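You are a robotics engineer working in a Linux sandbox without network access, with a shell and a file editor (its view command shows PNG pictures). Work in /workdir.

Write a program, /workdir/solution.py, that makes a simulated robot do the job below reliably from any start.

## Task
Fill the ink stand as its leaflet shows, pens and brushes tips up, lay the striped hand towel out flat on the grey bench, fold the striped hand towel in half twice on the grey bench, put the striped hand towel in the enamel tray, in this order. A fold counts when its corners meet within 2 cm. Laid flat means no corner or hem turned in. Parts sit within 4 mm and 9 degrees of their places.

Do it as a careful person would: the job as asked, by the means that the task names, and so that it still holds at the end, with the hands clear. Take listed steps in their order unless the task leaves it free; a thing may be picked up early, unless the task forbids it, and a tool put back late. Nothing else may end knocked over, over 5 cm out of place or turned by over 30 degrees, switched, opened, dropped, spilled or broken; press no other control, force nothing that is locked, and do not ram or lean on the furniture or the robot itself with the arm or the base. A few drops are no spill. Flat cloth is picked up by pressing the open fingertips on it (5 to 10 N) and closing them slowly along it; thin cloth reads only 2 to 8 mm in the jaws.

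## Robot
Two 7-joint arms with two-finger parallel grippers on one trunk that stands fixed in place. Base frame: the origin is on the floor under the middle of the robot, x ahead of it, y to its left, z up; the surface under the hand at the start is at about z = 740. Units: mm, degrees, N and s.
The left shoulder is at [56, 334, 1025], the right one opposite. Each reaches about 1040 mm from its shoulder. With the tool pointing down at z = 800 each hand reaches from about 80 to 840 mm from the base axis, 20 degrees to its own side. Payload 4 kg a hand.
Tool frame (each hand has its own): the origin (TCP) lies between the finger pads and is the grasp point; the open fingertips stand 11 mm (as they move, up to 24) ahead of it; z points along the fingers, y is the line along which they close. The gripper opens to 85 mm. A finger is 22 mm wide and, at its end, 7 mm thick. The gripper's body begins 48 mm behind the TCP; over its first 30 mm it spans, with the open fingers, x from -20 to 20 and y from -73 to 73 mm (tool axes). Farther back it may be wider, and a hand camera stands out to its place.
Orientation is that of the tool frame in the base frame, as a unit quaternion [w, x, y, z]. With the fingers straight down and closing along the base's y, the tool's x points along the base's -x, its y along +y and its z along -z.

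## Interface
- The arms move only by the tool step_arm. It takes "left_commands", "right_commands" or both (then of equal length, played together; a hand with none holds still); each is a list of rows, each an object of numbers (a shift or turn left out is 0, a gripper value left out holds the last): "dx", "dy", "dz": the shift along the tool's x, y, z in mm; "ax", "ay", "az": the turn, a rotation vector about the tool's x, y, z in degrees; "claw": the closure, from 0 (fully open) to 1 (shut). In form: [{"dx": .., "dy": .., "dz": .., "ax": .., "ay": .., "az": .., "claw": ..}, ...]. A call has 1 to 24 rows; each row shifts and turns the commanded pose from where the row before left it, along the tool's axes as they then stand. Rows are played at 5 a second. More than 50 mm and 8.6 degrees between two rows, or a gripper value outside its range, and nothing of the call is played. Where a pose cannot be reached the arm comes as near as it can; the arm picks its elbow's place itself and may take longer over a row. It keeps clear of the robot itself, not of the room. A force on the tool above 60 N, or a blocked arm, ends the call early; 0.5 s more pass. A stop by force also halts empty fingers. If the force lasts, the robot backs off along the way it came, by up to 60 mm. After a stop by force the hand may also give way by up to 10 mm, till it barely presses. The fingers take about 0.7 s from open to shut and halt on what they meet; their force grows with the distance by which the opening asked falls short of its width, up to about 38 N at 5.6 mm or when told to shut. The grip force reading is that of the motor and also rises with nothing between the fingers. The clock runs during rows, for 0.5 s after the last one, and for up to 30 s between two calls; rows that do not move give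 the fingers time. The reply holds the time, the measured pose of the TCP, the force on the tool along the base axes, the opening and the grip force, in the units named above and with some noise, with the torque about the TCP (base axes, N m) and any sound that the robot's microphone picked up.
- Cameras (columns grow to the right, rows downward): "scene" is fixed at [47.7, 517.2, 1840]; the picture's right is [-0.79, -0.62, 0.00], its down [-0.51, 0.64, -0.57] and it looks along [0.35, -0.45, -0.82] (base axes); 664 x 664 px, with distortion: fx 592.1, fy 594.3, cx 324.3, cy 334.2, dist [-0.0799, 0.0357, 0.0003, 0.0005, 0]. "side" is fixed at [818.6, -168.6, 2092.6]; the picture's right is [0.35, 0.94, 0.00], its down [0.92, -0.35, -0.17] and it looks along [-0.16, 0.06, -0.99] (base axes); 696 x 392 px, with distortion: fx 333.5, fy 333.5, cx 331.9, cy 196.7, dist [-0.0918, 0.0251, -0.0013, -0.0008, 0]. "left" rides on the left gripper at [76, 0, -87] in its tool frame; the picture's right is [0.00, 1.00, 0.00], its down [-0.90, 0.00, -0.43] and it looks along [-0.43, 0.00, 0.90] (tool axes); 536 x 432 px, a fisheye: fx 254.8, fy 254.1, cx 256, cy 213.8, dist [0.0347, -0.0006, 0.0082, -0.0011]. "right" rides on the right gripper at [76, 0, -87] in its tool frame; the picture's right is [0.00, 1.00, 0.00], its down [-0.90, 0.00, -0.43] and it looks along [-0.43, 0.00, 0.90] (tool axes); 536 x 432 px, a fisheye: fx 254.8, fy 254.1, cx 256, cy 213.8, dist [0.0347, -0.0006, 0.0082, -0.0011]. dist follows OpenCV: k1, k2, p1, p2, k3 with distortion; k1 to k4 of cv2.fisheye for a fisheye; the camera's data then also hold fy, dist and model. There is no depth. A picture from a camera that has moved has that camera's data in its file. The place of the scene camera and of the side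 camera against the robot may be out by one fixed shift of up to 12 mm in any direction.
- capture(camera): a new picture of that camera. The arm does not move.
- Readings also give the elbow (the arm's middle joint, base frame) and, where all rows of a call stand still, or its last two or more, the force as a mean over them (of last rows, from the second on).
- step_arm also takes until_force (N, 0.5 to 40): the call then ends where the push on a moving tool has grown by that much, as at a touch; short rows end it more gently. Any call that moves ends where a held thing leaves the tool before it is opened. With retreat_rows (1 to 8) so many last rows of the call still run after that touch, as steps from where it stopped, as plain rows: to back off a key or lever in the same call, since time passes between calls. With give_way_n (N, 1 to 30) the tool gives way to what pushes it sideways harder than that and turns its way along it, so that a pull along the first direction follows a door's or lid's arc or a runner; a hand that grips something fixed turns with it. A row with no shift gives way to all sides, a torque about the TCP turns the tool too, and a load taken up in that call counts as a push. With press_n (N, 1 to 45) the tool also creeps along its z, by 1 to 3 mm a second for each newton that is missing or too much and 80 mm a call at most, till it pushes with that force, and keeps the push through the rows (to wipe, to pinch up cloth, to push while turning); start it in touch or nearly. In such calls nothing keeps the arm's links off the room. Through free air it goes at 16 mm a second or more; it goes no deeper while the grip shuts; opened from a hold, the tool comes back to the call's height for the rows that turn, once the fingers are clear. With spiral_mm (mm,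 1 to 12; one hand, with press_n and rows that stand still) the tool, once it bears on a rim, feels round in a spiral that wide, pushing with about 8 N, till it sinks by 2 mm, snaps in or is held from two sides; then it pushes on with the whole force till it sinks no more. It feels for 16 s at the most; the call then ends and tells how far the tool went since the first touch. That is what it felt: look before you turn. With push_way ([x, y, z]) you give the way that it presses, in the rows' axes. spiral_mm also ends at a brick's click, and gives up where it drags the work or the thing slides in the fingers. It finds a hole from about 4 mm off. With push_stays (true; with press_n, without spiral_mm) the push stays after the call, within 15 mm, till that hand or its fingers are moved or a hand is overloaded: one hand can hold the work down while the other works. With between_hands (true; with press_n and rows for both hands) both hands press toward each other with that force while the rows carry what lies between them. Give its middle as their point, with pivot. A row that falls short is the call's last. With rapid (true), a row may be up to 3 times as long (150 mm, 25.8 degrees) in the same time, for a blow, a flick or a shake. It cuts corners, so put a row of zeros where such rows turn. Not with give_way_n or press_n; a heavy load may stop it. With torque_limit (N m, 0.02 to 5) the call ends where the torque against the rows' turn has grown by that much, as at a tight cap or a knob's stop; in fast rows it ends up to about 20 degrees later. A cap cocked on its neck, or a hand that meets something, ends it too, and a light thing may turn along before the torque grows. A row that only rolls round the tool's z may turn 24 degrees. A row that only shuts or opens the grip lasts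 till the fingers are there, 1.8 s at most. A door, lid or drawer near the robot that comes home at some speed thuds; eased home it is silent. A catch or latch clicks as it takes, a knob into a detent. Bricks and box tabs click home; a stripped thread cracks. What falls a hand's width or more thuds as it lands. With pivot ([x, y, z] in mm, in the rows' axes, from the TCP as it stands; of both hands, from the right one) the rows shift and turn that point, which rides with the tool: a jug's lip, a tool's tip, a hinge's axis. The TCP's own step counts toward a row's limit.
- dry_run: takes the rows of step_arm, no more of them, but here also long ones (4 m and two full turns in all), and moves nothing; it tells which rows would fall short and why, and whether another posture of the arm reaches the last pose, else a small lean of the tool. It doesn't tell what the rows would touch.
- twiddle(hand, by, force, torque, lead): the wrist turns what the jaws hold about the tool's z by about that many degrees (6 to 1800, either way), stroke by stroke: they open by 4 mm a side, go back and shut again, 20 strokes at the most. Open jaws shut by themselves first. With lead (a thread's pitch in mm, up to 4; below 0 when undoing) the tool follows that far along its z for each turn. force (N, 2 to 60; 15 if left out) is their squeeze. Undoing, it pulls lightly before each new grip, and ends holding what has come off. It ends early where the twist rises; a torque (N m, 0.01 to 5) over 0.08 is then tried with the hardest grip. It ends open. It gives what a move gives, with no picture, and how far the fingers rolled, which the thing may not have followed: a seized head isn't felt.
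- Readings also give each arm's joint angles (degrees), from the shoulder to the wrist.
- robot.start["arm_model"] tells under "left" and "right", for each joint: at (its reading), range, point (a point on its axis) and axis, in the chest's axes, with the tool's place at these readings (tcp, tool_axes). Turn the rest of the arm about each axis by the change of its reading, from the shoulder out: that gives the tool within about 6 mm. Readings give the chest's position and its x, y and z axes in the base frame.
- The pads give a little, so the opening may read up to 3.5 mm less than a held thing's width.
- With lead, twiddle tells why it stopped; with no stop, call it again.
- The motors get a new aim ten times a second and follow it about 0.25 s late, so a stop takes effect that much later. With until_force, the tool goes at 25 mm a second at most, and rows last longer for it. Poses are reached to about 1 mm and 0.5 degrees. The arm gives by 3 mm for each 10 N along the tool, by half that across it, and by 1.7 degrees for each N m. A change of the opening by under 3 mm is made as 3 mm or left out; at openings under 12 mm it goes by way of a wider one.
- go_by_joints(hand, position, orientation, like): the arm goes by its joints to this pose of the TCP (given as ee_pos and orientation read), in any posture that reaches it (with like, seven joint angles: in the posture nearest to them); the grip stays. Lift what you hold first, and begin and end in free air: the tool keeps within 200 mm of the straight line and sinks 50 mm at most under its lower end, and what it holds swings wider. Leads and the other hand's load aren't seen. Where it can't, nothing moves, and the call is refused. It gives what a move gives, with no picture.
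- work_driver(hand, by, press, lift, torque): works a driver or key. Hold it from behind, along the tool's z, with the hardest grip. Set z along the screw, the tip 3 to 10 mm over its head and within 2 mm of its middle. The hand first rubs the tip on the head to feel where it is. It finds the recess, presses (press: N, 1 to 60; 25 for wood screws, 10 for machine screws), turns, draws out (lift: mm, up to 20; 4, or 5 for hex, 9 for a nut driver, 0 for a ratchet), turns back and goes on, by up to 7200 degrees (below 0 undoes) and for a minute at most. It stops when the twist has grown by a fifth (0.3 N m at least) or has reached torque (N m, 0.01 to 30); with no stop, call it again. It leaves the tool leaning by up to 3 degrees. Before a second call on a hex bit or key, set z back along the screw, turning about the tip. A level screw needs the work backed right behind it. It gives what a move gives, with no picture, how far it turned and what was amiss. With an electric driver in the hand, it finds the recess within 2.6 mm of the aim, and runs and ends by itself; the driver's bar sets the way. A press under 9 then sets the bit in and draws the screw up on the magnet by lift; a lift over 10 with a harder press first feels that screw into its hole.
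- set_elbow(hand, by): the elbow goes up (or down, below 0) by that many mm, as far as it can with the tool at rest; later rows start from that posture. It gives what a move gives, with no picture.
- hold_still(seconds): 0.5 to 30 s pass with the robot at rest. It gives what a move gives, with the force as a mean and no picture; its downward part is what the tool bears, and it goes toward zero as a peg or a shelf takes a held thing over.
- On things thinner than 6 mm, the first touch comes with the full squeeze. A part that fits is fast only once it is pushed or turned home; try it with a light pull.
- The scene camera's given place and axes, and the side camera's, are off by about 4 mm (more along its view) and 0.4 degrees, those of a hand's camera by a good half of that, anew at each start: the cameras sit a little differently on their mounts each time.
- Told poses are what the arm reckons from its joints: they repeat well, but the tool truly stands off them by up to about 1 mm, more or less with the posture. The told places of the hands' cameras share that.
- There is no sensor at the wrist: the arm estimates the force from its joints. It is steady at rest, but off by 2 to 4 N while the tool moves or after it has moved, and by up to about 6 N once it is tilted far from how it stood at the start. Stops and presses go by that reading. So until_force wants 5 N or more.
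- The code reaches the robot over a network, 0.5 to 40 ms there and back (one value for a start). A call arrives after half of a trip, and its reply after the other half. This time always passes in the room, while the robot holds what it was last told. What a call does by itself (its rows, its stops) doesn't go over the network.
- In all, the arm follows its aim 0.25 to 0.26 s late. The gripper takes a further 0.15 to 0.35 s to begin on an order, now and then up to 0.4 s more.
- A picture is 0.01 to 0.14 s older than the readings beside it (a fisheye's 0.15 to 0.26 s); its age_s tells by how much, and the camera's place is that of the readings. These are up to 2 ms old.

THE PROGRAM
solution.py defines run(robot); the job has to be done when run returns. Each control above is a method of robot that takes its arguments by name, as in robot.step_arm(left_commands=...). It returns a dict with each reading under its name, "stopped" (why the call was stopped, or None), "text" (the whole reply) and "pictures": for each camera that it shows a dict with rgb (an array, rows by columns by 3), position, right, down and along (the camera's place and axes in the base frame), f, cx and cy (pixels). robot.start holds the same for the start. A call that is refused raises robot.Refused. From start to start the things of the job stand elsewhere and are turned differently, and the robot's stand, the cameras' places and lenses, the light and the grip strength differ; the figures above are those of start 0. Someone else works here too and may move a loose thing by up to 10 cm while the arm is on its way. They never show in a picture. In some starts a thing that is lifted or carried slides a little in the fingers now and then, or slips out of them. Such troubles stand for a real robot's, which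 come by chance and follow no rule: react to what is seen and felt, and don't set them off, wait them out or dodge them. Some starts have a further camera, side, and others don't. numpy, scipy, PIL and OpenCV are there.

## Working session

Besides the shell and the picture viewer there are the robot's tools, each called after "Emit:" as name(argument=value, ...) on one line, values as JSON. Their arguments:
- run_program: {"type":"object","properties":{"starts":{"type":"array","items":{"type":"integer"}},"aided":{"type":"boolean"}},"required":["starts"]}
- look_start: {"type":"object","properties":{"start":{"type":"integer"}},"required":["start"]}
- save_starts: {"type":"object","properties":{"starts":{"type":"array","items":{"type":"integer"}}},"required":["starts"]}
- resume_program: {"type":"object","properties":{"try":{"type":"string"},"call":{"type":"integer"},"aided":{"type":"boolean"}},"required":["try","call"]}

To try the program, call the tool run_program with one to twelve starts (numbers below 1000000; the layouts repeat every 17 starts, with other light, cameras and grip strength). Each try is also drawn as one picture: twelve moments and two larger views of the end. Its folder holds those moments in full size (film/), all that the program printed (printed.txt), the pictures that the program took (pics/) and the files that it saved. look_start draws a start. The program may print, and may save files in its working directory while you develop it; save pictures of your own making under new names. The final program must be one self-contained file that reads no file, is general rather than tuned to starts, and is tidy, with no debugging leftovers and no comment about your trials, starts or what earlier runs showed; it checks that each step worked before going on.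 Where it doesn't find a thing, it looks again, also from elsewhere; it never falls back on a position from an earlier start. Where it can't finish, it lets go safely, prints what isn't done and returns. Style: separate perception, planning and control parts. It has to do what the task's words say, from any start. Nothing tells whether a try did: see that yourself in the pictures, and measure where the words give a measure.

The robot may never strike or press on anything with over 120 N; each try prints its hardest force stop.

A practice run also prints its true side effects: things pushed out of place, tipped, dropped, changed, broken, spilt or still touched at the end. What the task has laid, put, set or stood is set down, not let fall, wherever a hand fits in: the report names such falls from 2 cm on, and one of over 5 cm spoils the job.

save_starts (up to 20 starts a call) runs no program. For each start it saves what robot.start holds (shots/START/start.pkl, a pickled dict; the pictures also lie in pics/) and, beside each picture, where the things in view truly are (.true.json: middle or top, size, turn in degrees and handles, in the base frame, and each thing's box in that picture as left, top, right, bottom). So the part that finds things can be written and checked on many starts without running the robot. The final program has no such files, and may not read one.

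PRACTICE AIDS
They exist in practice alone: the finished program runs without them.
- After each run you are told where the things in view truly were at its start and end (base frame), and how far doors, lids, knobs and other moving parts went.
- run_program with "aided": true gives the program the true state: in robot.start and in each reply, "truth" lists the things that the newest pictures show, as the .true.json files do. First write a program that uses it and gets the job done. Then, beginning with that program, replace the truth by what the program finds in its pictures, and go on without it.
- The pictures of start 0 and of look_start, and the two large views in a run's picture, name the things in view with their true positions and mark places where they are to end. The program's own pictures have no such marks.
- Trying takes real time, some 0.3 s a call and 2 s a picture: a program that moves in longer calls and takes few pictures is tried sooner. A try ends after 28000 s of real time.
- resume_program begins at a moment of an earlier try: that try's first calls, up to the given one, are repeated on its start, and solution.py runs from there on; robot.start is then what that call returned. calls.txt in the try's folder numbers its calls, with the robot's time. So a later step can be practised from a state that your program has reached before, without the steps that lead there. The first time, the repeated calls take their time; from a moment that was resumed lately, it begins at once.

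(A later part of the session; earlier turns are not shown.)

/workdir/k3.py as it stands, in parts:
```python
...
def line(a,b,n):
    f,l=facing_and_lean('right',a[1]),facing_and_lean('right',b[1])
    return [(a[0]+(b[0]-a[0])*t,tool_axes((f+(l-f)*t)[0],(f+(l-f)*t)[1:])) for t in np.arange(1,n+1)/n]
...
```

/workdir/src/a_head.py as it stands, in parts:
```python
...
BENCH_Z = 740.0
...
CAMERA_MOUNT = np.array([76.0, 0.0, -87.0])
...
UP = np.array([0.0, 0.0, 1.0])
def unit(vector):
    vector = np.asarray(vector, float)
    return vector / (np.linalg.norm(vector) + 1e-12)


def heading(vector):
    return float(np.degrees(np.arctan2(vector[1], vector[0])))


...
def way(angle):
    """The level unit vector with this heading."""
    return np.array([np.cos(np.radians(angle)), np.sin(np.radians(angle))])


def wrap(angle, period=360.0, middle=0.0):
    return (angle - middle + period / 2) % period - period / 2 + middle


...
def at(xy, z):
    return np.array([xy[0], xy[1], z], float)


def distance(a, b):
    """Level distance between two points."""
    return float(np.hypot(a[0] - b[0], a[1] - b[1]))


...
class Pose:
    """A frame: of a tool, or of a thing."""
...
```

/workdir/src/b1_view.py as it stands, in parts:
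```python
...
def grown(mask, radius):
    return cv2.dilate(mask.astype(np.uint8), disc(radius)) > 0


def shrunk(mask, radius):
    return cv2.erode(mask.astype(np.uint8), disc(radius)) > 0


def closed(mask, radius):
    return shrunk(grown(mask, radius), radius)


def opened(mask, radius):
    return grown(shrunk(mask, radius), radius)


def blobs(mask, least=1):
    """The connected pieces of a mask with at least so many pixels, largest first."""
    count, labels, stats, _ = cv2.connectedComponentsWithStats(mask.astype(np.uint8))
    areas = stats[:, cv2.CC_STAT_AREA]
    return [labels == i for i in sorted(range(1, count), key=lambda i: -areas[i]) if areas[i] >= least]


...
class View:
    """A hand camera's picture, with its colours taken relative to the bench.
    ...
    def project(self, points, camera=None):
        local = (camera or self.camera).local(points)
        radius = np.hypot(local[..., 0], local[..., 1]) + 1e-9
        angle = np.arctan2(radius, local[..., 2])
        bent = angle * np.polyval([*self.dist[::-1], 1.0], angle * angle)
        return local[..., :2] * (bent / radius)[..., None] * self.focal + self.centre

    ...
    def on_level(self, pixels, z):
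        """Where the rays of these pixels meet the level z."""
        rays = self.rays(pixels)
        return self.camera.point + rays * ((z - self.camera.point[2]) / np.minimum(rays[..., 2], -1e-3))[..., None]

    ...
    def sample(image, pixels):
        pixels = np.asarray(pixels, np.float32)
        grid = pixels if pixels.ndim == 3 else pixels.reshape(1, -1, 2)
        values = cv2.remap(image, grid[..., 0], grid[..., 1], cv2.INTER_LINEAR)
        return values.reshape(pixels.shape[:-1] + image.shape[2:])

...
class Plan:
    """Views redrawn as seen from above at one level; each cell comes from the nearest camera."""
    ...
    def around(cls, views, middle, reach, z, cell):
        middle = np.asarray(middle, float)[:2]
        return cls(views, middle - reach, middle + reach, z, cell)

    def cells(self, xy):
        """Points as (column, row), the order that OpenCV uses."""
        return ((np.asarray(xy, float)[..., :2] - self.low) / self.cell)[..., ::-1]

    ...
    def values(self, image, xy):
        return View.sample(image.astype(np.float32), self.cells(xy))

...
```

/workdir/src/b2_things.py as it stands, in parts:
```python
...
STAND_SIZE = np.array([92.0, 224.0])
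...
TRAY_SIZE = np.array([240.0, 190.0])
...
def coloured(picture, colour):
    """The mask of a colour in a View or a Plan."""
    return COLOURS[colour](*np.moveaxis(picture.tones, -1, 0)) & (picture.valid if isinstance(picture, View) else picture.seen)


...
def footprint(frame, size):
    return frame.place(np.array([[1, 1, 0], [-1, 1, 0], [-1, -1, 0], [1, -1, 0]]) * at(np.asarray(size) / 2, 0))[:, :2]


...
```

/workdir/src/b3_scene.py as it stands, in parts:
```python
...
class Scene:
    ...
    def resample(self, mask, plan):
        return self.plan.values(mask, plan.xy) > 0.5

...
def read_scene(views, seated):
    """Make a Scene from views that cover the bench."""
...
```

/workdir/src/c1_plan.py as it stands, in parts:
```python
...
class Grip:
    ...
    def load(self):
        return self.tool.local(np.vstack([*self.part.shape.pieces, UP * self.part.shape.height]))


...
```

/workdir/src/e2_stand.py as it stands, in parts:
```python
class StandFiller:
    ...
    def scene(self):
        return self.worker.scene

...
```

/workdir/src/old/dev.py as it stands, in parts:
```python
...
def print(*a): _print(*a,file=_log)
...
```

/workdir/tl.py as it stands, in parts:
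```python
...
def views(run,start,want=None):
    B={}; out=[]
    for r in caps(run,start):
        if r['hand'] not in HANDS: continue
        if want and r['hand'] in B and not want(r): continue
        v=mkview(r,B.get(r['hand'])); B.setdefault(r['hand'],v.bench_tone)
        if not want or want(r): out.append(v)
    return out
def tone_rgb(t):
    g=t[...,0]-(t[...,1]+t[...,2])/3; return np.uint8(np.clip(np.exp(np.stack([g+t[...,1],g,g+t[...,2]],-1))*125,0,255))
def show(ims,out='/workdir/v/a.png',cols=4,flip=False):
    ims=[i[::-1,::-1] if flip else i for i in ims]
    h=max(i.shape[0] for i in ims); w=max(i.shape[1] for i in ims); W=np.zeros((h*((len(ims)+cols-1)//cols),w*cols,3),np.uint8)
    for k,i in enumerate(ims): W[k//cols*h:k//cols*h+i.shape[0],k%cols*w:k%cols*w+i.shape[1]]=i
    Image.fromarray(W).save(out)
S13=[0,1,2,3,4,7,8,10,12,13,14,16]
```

View /workdir/v/a.png

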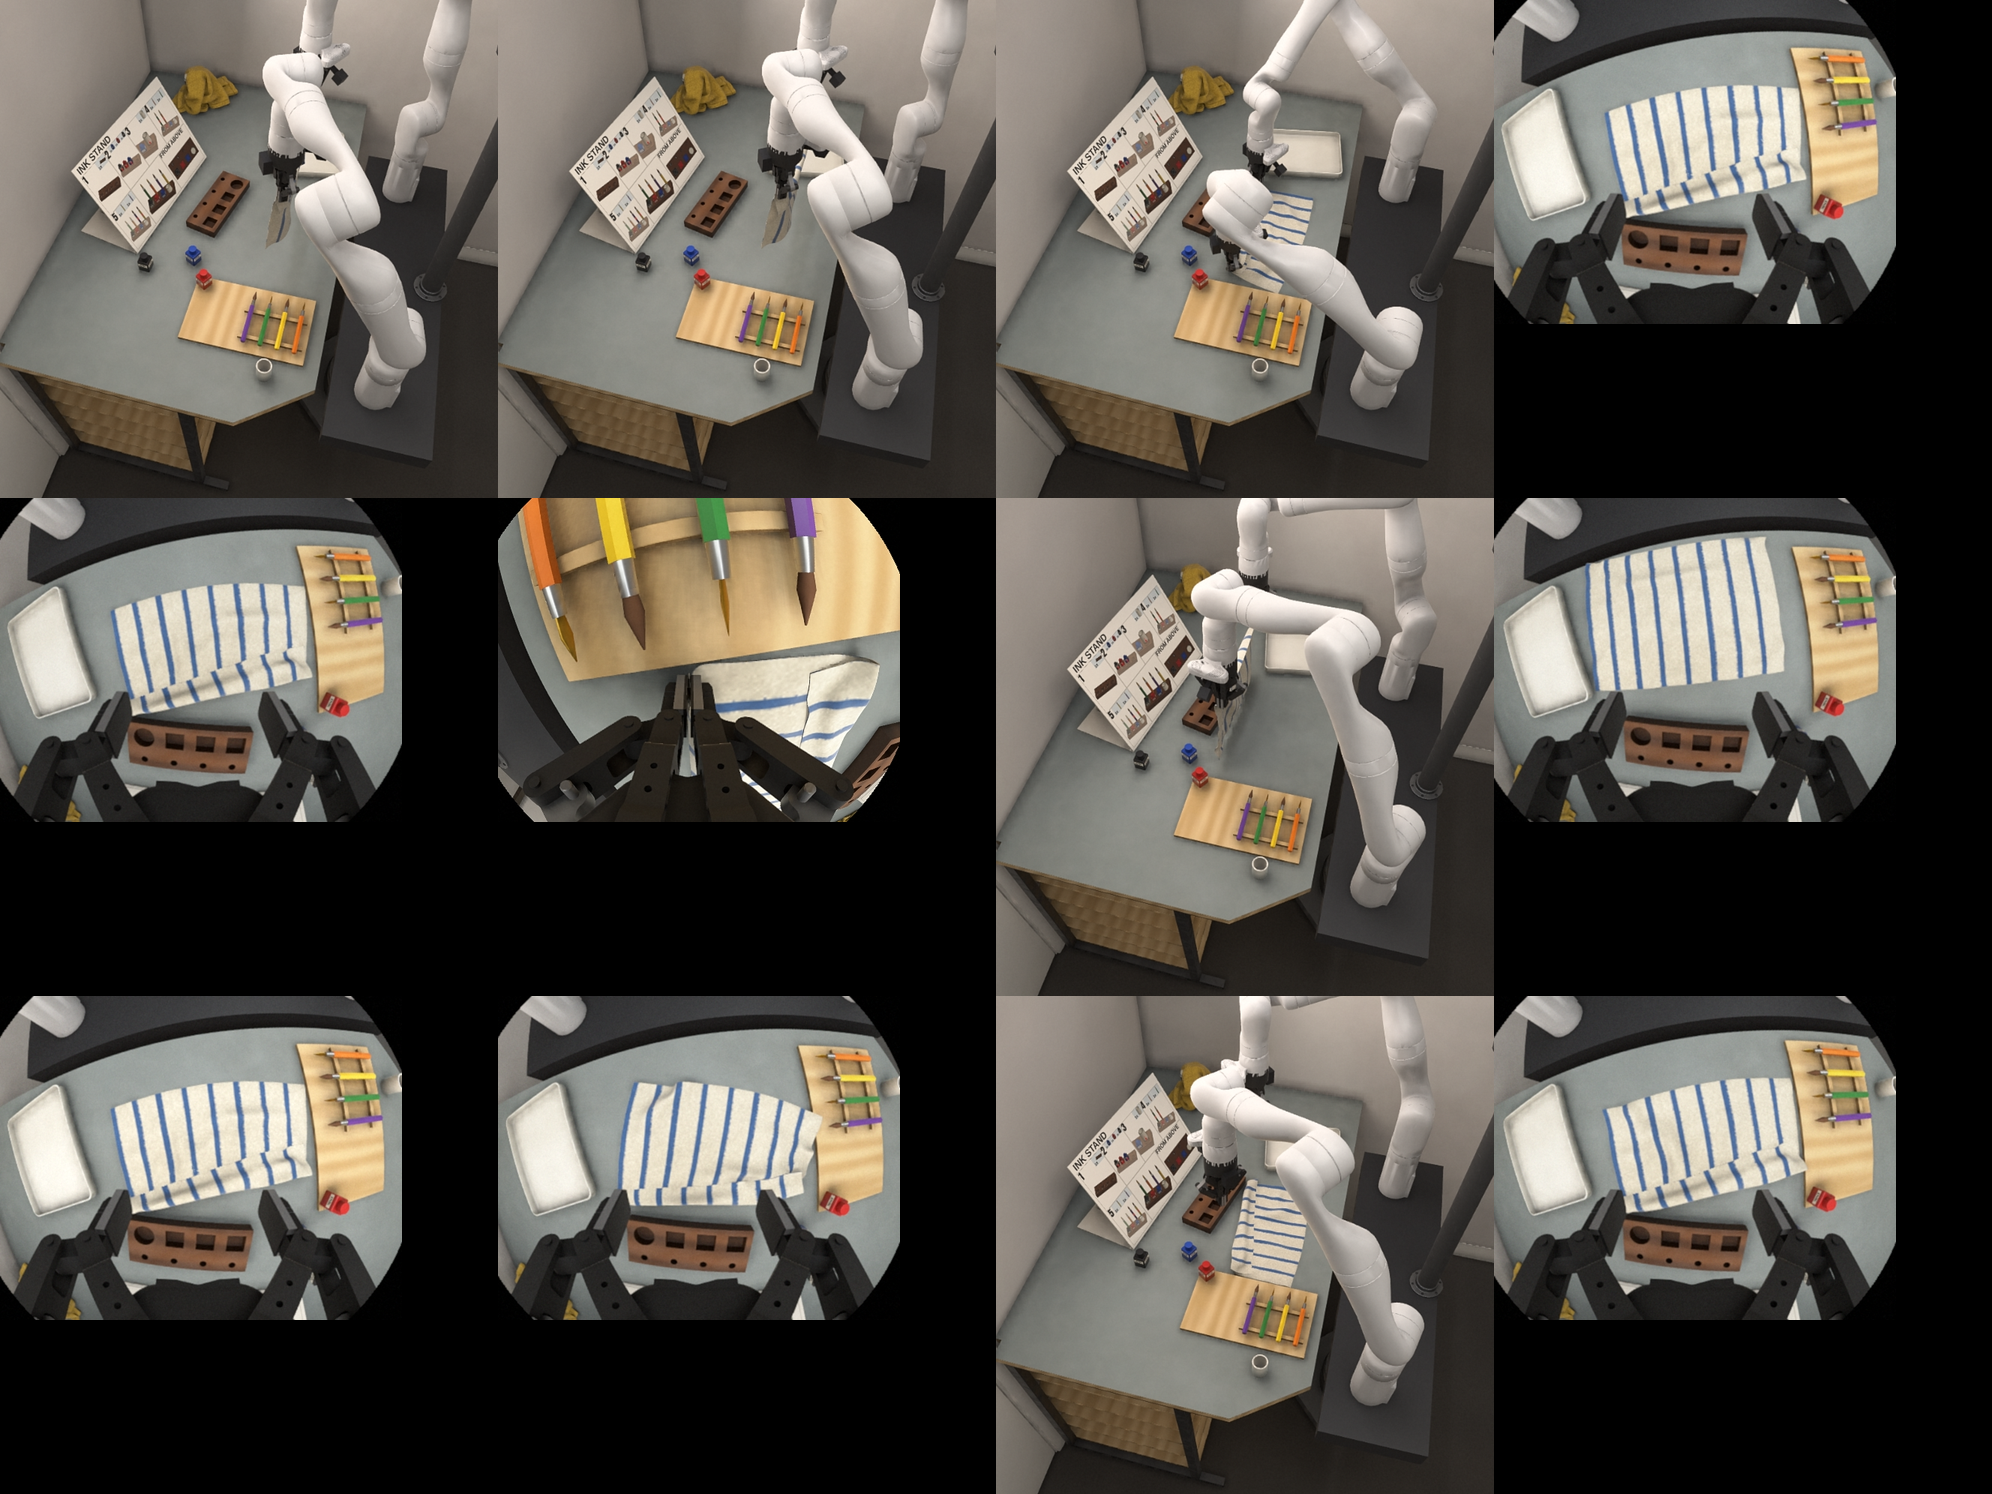

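```bash
cd /workdir
cat >> tl.py <<'E'
def rawview(png,opening=85.0):
    pic=json.load(open(png.replace('.png','.json'))); pic['rgb']=np.array(Image.open(png).convert('RGB'))
    C=np.array([pic['right'],pic['down'],pic['along']]).T; M=np.array([[0,1,0],[-.9026,0,-.4305],[-.4305,0,.9026]]).T; R=C@M.T
    return View(pic,Pose(np.array(pic['position'])-R@CAMERA_MOUNT,R),opening)
E
cat > t1.py <<'E'
from tl import *
v=rawview('runs/007_start11/pics/066_right.png')
c=np.array([[447.0, -295.0, 741.0], [463.0, 61.0, 741.0], [217.0, 69.0, 752.0], [203.0, -265.0, 758.0]])
L=unit(c[1]-c[0]); S=np.cross(UP,L)
u=np.arange(-15,375,1.0); w=np.arange(20,120,2.0)
t=v.sample(v.tones,v.project(c[0]+u[:,None,None]*L+w[:,None]*S)).mean(1)
b=t[:,2]-t[:,1]; m=b>0.5*(b.max()+b.min()); print(u[np.flatnonzero(np.diff(m*1))]+.5, b.max(), b.min())
print(t[:30:2].T); print(t[-30::2].T)
for s in S13:
    V=views(13,s,lambda r:'towel' in r['tag'])[0]; T=V.rec['T']['striped hand towel']
    P=Plan.around([V],T['centre'],70,BENCH_Z+20,1.0); st=shrunk(coloured(P,'stripe'),2); cr=shrunk(closed(coloured(P,'cream')|coloured(P,'white'),1),3)
    print(s,'stripe',np.percentile(P.tones[st],[5,50,95],axis=0).T.ravel(),'cream',np.percentile(P.tones[cr],[3,50,97],axis=0).T.ravel())
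E
python3 t1.py
```

```text
[  4.5  13.5  50.5  58.5  94.5 103.5 140.5 147.5 184.5 191.5 228.5 236.5 274.5 281.5 318.5 325.5] 0.7559135 -0.025534322
[[-0.76 -0.76 -0.74 -0.72 -0.69 -0.65 -0.63 -0.61 -0.58 -0.56 -0.56 -0.6  -0.64 -0.62 -0.49]
 [-0.05 -0.05 -0.06 -0.06 -0.06 -0.06 -0.06 -0.07 -0.08 -0.11 -0.16 -0.23 -0.27 -0.26 -0.18]
 [ 0.05  0.05  0.05  0.05  0.06  0.06  0.06  0.07  0.1   0.14  0.22  0.3   0.36  0.36  0.28]]
[[ 0.01  0.01  0.01  0.01  0.01  0.01  0.   -0.04 -0.15 -0.27 -0.33 -0.33 -0.33 -0.32 -0.31]
 [ 0.    0.    0.   -0.   -0.   -0.   -0.   -0.01 -0.02 -0.04 -0.05 -0.06 -0.06 -0.06 -0.06]
 [-0.   -0.   -0.    0.    0.    0.    0.    0.01  0.03  0.05  0.06  0.06  0.07  0.06  0.06]]
0 stripe [-0.59 -0.25 -0.11 -0.29 -0.21 -0.1   0.22  0.3   0.35] cream [-0.09  0.29  0.34  0.06  0.07  0.08 -0.09 -0.06  0.01]
1 stripe [-0.54 -0.27 -0.17 -0.31 -0.26 -0.14  0.26  0.35  0.39] cream [-0.04  0.32  0.45  0.07  0.08  0.09 -0.1  -0.08 -0.06]
2 stripe [-0.63 -0.38 -0.18 -0.3  -0.24 -0.14  0.27  0.35  0.4 ] cream [-0.1   0.25  0.43  0.06  0.08  0.09 -0.09 -0.07 -0.05]
3 stripe [-0.57 -0.25 -0.16 -0.28 -0.2  -0.14  0.26  0.3   0.36] cream [-0.16  0.22  0.25  0.07  0.08  0.09 -0.09 -0.05 -0.03]
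4 stripe [-0.57 -0.25 -0.16 -0.29 -0.23 -0.15  0.29  0.35  0.39] cream [-0.07  0.3   0.41  0.07  0.08  0.09 -0.09 -0.07 -0.05]
7 stripe [-0.57 -0.35 -0.15 -0.28 -0.23 -0.13  0.26  0.33  0.37] cream [-0.23  0.25  0.38  0.04  0.07  0.08 -0.08 -0.07 -0.04]
8 stripe [-0.61 -0.28 -0.23 -0.3  -0.25 -0.15  0.28  0.35  0.39] cream [-0.04  0.34  0.43  0.07  0.08  0.09 -0.09 -0.07 -0.05]
10 stripe [-0.63 -0.32 -0.21 -0.3  -0.25 -0.14  0.26  0.36  0.39] cream [-0.14  0.29  0.42  0.06  0.07  0.08 -0.09 -0.06 -0.05]
12 stripe [-0.67 -0.35 -0.22 -0.31 -0.25 -0.1   0.24  0.35  0.38] cream [-0.18  0.25  0.38  0.06  0.07  0.09 -0.09 -0.07 -0.05]
13 stripe [-0.72 -0.27 -0.11 -0.3  -0.18 -0.13  0.24  0.3   0.38] cream [-0.1   0.24  0.4   0.05  0.07  0.08 -0.09 -0.07 -0.04]
14 stripe [-0.66 -0.27 -0.2  -0.29 -0.25 -0.13  0.25  0.34  0.37] cream [-0.07  0.32  0.4   0.05  0.06  0.08 -0.09 -0.07 -0.05]
16 stripe [-0.47 -0.25 -0.18 -0.3  -0.26 -0.17  0.29  0.35  0.39] cream [ 0.05  0.36  0.42  0.06  0.07  0.08 -0.08 -0.07 -0.05]
```

```bash
cd /workdir && cat > src/b4_towel.py <<'E'

# --------------------------------------------------------------------------------------
# Perception: the towel
# --------------------------------------------------------------------------------------

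TOWEL_LENGTH, TOWEL_WIDTH = 357.0, 246.0
STRIPE_PERIOD, STRIPE_WIDTH = 44.7, 8.0
CLOTH_Z = BENCH_Z + 1.5


@dataclass
class Corner:
    """A corner of the towel with the ways of its two hems. Stripes run along the short hem; at one end one lies on it."""
    point: np.ndarray
    long: np.ndarray
    short: np.ndarray
    striped: bool
    score: float
    height: float = 0.0

    def inside(self, along_long, along_short):
        return self.point + self.long * along_long + self.short * along_short


def grid(first, second):
    return np.stack(np.meshgrid(first, second), -1).reshape(-1, 2).astype(float)


class Cloth:
    """The towel as it shows in one view, seen from above at the level where it lies."""

    def __init__(self, view, scene, middle, level=CLOTH_Z, tray=False):
        self.view = view
        self.plan = plan = Plan([view], middle - [240.0, 330.0], middle + [240.0, 330.0], level, 1.0)
        light, red, blue = np.moveaxis(plan.tones, -1, 0)
        self.stripe = np.clip((blue - red - 0.08) / 0.3, 0.0, 1.0) * (red < 0.0) * (blue + red < 0.2)
        cream = np.maximum((red - blue - 0.03) / 0.08, (light - 0.06) / 0.14) * (red < 0.14) * (blue > -0.17) * (light > -0.7)
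        self.cover = np.clip(np.maximum(cream, 2.0 * self.stripe), 0.0, 1.0)
        other = ~plan.seen
        if scene.tray is not None and not tray:
            other |= plan.inside(footprint(scene.tray, TRAY_SIZE + 16.0))
        if scene.stand is not None:
            other |= plan.inside(footprint(scene.stand, STAND_SIZE + 2.0))
        other |= scene.resample(scene.behind, plan)
        pieces = blobs(opened(closed((self.cover > 0.5) & ~other, 3), 3), 2500)
        self.mask = max(pieces, key=lambda piece: self.stripe[piece].sum(), default=np.zeros_like(other))
        self.mask = ndimage.binary_fill_holes(self.mask)
        self.cover = np.where(shrunk(self.mask, 3), 1.0, self.cover * grown(self.mask, 4)).astype(np.float32)
        self.hidden = grown(other, 2)

    @property
    def area(self):
        return self.plan.area(self.mask)

    def outline(self):
        contours, _ = cv2.findContours(self.mask.astype(np.uint8), cv2.RETR_EXTERNAL, cv2.CHAIN_APPROX_NONE)
        return self.plan.points(max(contours, key=len)[:, 0]) if contours else np.zeros((0, 2))

    def corner_scores(self, points, longs, shorts, striped):
        """How well bare bench, cloth and stripes lie around each of these would-be corners, from 0 to 1."""
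        def mean(image, offsets):
            return self.plan.values(image, points[:, None] + offsets[:, :1] * longs[:, None] + offsets[:, 1:] * shorts[:, None]).mean(1)

        along, across = np.arange(2.0, 31.0, 4.0), np.arange(4.0, 27.0, 5.0)
        first = 0.0 if striped else STRIPE_PERIOD - STRIPE_WIDTH
        bare = 1.0 - np.maximum(self.cover, 0.5 * self.hidden)
        score = mean(bare, grid(along, [-2.5, -6.0])) * mean(bare, grid([-2.5, -6.0], along))
        score *= mean(self.cover, grid(along, [2.0, 5.0])) * mean(self.cover, grid([2.0, 5.0], along))
        score *= 1.0 - mean(self.stripe, grid(np.arange(13.0 if striped else 4.0, 31.0, 3.0), across))
        return score * (0.35 + 0.65 * mean(self.stripe, grid([first + 2.5, first + 5.5], across)))

    def best_corner(self, point, inward, reach, swing, kinds):
        """The likeliest corner near a point, with its bisector near the heading `inward`."""
        best = None
        for step, turn_step in ((2.0, 5.0), (0.7, 1.7)):
            steps, angles = np.arange(-reach, reach + 0.1, step), inward + np.arange(-swing, swing + 0.1, turn_step)
            points = np.repeat(point + grid(steps, steps), len(angles), 0)
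            angles = np.tile(angles, len(steps) ** 2)
            for striped, sense in kinds:
                longs, shorts = way(angles - 45.0 * sense).T, way(angles + 45.0 * sense).T
                scores = self.corner_scores(points, longs, shorts, striped)
                index = scores.argmax()
                if best is None or scores[index] > best.score:
                    best = Corner(points[index], longs[index], shorts[index], striped, float(scores[index]))
            point, inward, reach, swing, kinds = best.point, heading(best.long + best.short), 1.4, 3.4, [kind_of(best)]
        return best

    def corners(self, least=0.25):
        """The corners that lie free on the bench, the clearest first."""
        outline, found = self.outline(), []
        before, after = np.roll(outline, 16, 0) - outline, np.roll(outline, -16, 0) - outline
        bend = (before * after).sum(1) / (np.linalg.norm(before, axis=1) * np.linalg.norm(after, axis=1) + 1e-6)
        convex = self.plan.values(self.mask, outline + (before + after) / 4) > 0.5 if len(outline) else []
        for index in np.flatnonzero((bend > -0.62) & (bend == ndimage.maximum_filter1d(bend, 21, mode="wrap")) & convex):
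            inward = heading(unit(before[index]) + unit(after[index]))
            corner = self.best_corner(outline[index] - way(inward), inward, 6.0, 20.0, [(striped, sense) for striped in (True, False) for sense in (1, -1)])
            if corner.score > least and all(distance(corner.point, other.point) > 12.0 for other in found):
                found.append(corner)
        return sorted(found, key=lambda corner: -corner.score)


def kind_of(corner):
    return corner.striped, int(np.sign(wrap(heading(corner.short) - heading(corner.long))))


def seen_twice(first, second, corner):
    """The corner where two views agree on it: one that stands off the bench shows at different places in them."""
    near, far = first.view.camera.point, second.view.camera.point
    best = None
    for height in np.arange(0.0, 56.0, 5.0):
        point = near + (at(corner.point, CLOTH_Z) - near) * (1.0 - height / (near[2] - CLOTH_Z))
        shown = far + (point - far) * (far[2] - CLOTH_Z) / (far[2] - point[2])
        other = second.best_corner(shown[:2], heading(corner.long + corner.short), 2.0, 5.0, [kind_of(corner)])
        if best is None or other.score > best.score:
            best = other
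    rays = np.array([near - at(corner.point, CLOTH_Z), far - at(best.point, CLOTH_Z)])
    slopes = rays[:, :2] / rays[:, 2:]
    height = float(np.clip((best.point - corner.point) @ (slopes[0] - slopes[1]) / np.sum((slopes[0] - slopes[1]) ** 2), 0.0, 60.0))
    return Corner(corner.point + slopes[0] * height, corner.long, corner.short, corner.striped, (corner.score + best.score) / 2, height)
E
cat >> tl.py <<'E'
def draw(C,corners,truth=None,size=None):
    im=np.ascontiguousarray(tone_rgb(C.plan.tones)); P=C.plan; q=lambda p:tuple(int(round(a)) for a in P.cells(p))
    for p in C.outline()[::2]: im[q(p)[1],q(p)[0]]=(255,255,0)
    for c in corners:
        col=(255,0,0) if c.striped else (0,200,0)
        cv2.line(im,q(c.point),q(c.point+c.long*40),col,2); cv2.line(im,q(c.point),q(c.point+c.short*20),col,2)
    if truth is not None:
        for i,p in enumerate(truth): cv2.circle(im,q(C.view.on_level(C.view.project(np.array(p)),P.z)),4,[(255,0,0),(0,160,0),(255,0,255),(0,0,0)][i],1)
    im=np.ascontiguousarray(im[::-1,::-1]); H,W=im.shape[:2]
    for c in corners: u,v=q(c.point); cv2.putText(im,'%d h%d'%(c.score*100,c.height),(W-u+5,H-v-5),0,0.45,(255,255,0),1)
    return im
E
cat > t1.py <<'E'
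from tl import *
import time
ims=[]
for s in S13:
    A=views(13,s,lambda r:'towel' in r['tag'] or r['n']<12); V=A[-1]
    sc=read_scene(A[:3],set()); T=V.rec['T']['striped hand towel']
    t=time.time(); C=Cloth(V,sc,np.array(T['centre'][:2])); K=C.corners(0.15); print(s,len(A),'%.1f'%(time.time()-t),[(c.striped,round(c.score,2)) for c in K])
    ims.append(draw(C,K,T['own_corners'])[70:-70,160:-160])
show(ims,cols=4)
E
python3 t1.py
```

```text
0 7 0.1 [(True, 0.99), (True, 0.9), (False, 0.53), (False, 0.41), (False, 0.39), (True, 0.22)]
1 7 0.1 [(True, 0.63), (False, 0.41), (True, 0.24), (True, 0.2)]
2 7 0.1 [(True, 0.95), (True, 0.33), (True, 0.33), (False, 0.29), (False, 0.21), (True, 0.16)]
3 7 0.1 [(True, 0.88), (True, 0.8), (True, 0.25), (False, 0.21), (True, 0.19)]
4 7 0.1 [(True, 0.95), (True, 0.66), (False, 0.44), (True, 0.31), (True, 0.29), (True, 0.28), (True, 0.2)]
7 7 0.1 [(True, 0.89), (True, 0.71), (False, 0.39), (True, 0.3), (True, 0.3), (True, 0.25)]
8 7 0.1 [(True, 0.99), (True, 0.89), (True, 0.28), (False, 0.28)]
10 7 0.1 [(True, 0.92), (False, 0.45), (True, 0.42)]
12 7 0.1 [(True, 0.96), (True, 0.91), (True, 0.39), (True, 0.31), (False, 0.2), (True, 0.17)]
13 7 0.1 [(True, 0.46), (True, 0.35), (True, 0.32), (False, 0.19)]
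14 7 0.2 [(True, 0.98), (False, 0.46), (False, 0.45), (True, 0.33), (False, 0.33), (True, 0.27), (True, 0.22)]
16 7 0.1 [(True, 0.92), (True, 0.39), (True, 0.32), (True, 0.32), (False, 0.27), (True, 0.26), (True, 0.19)]
```

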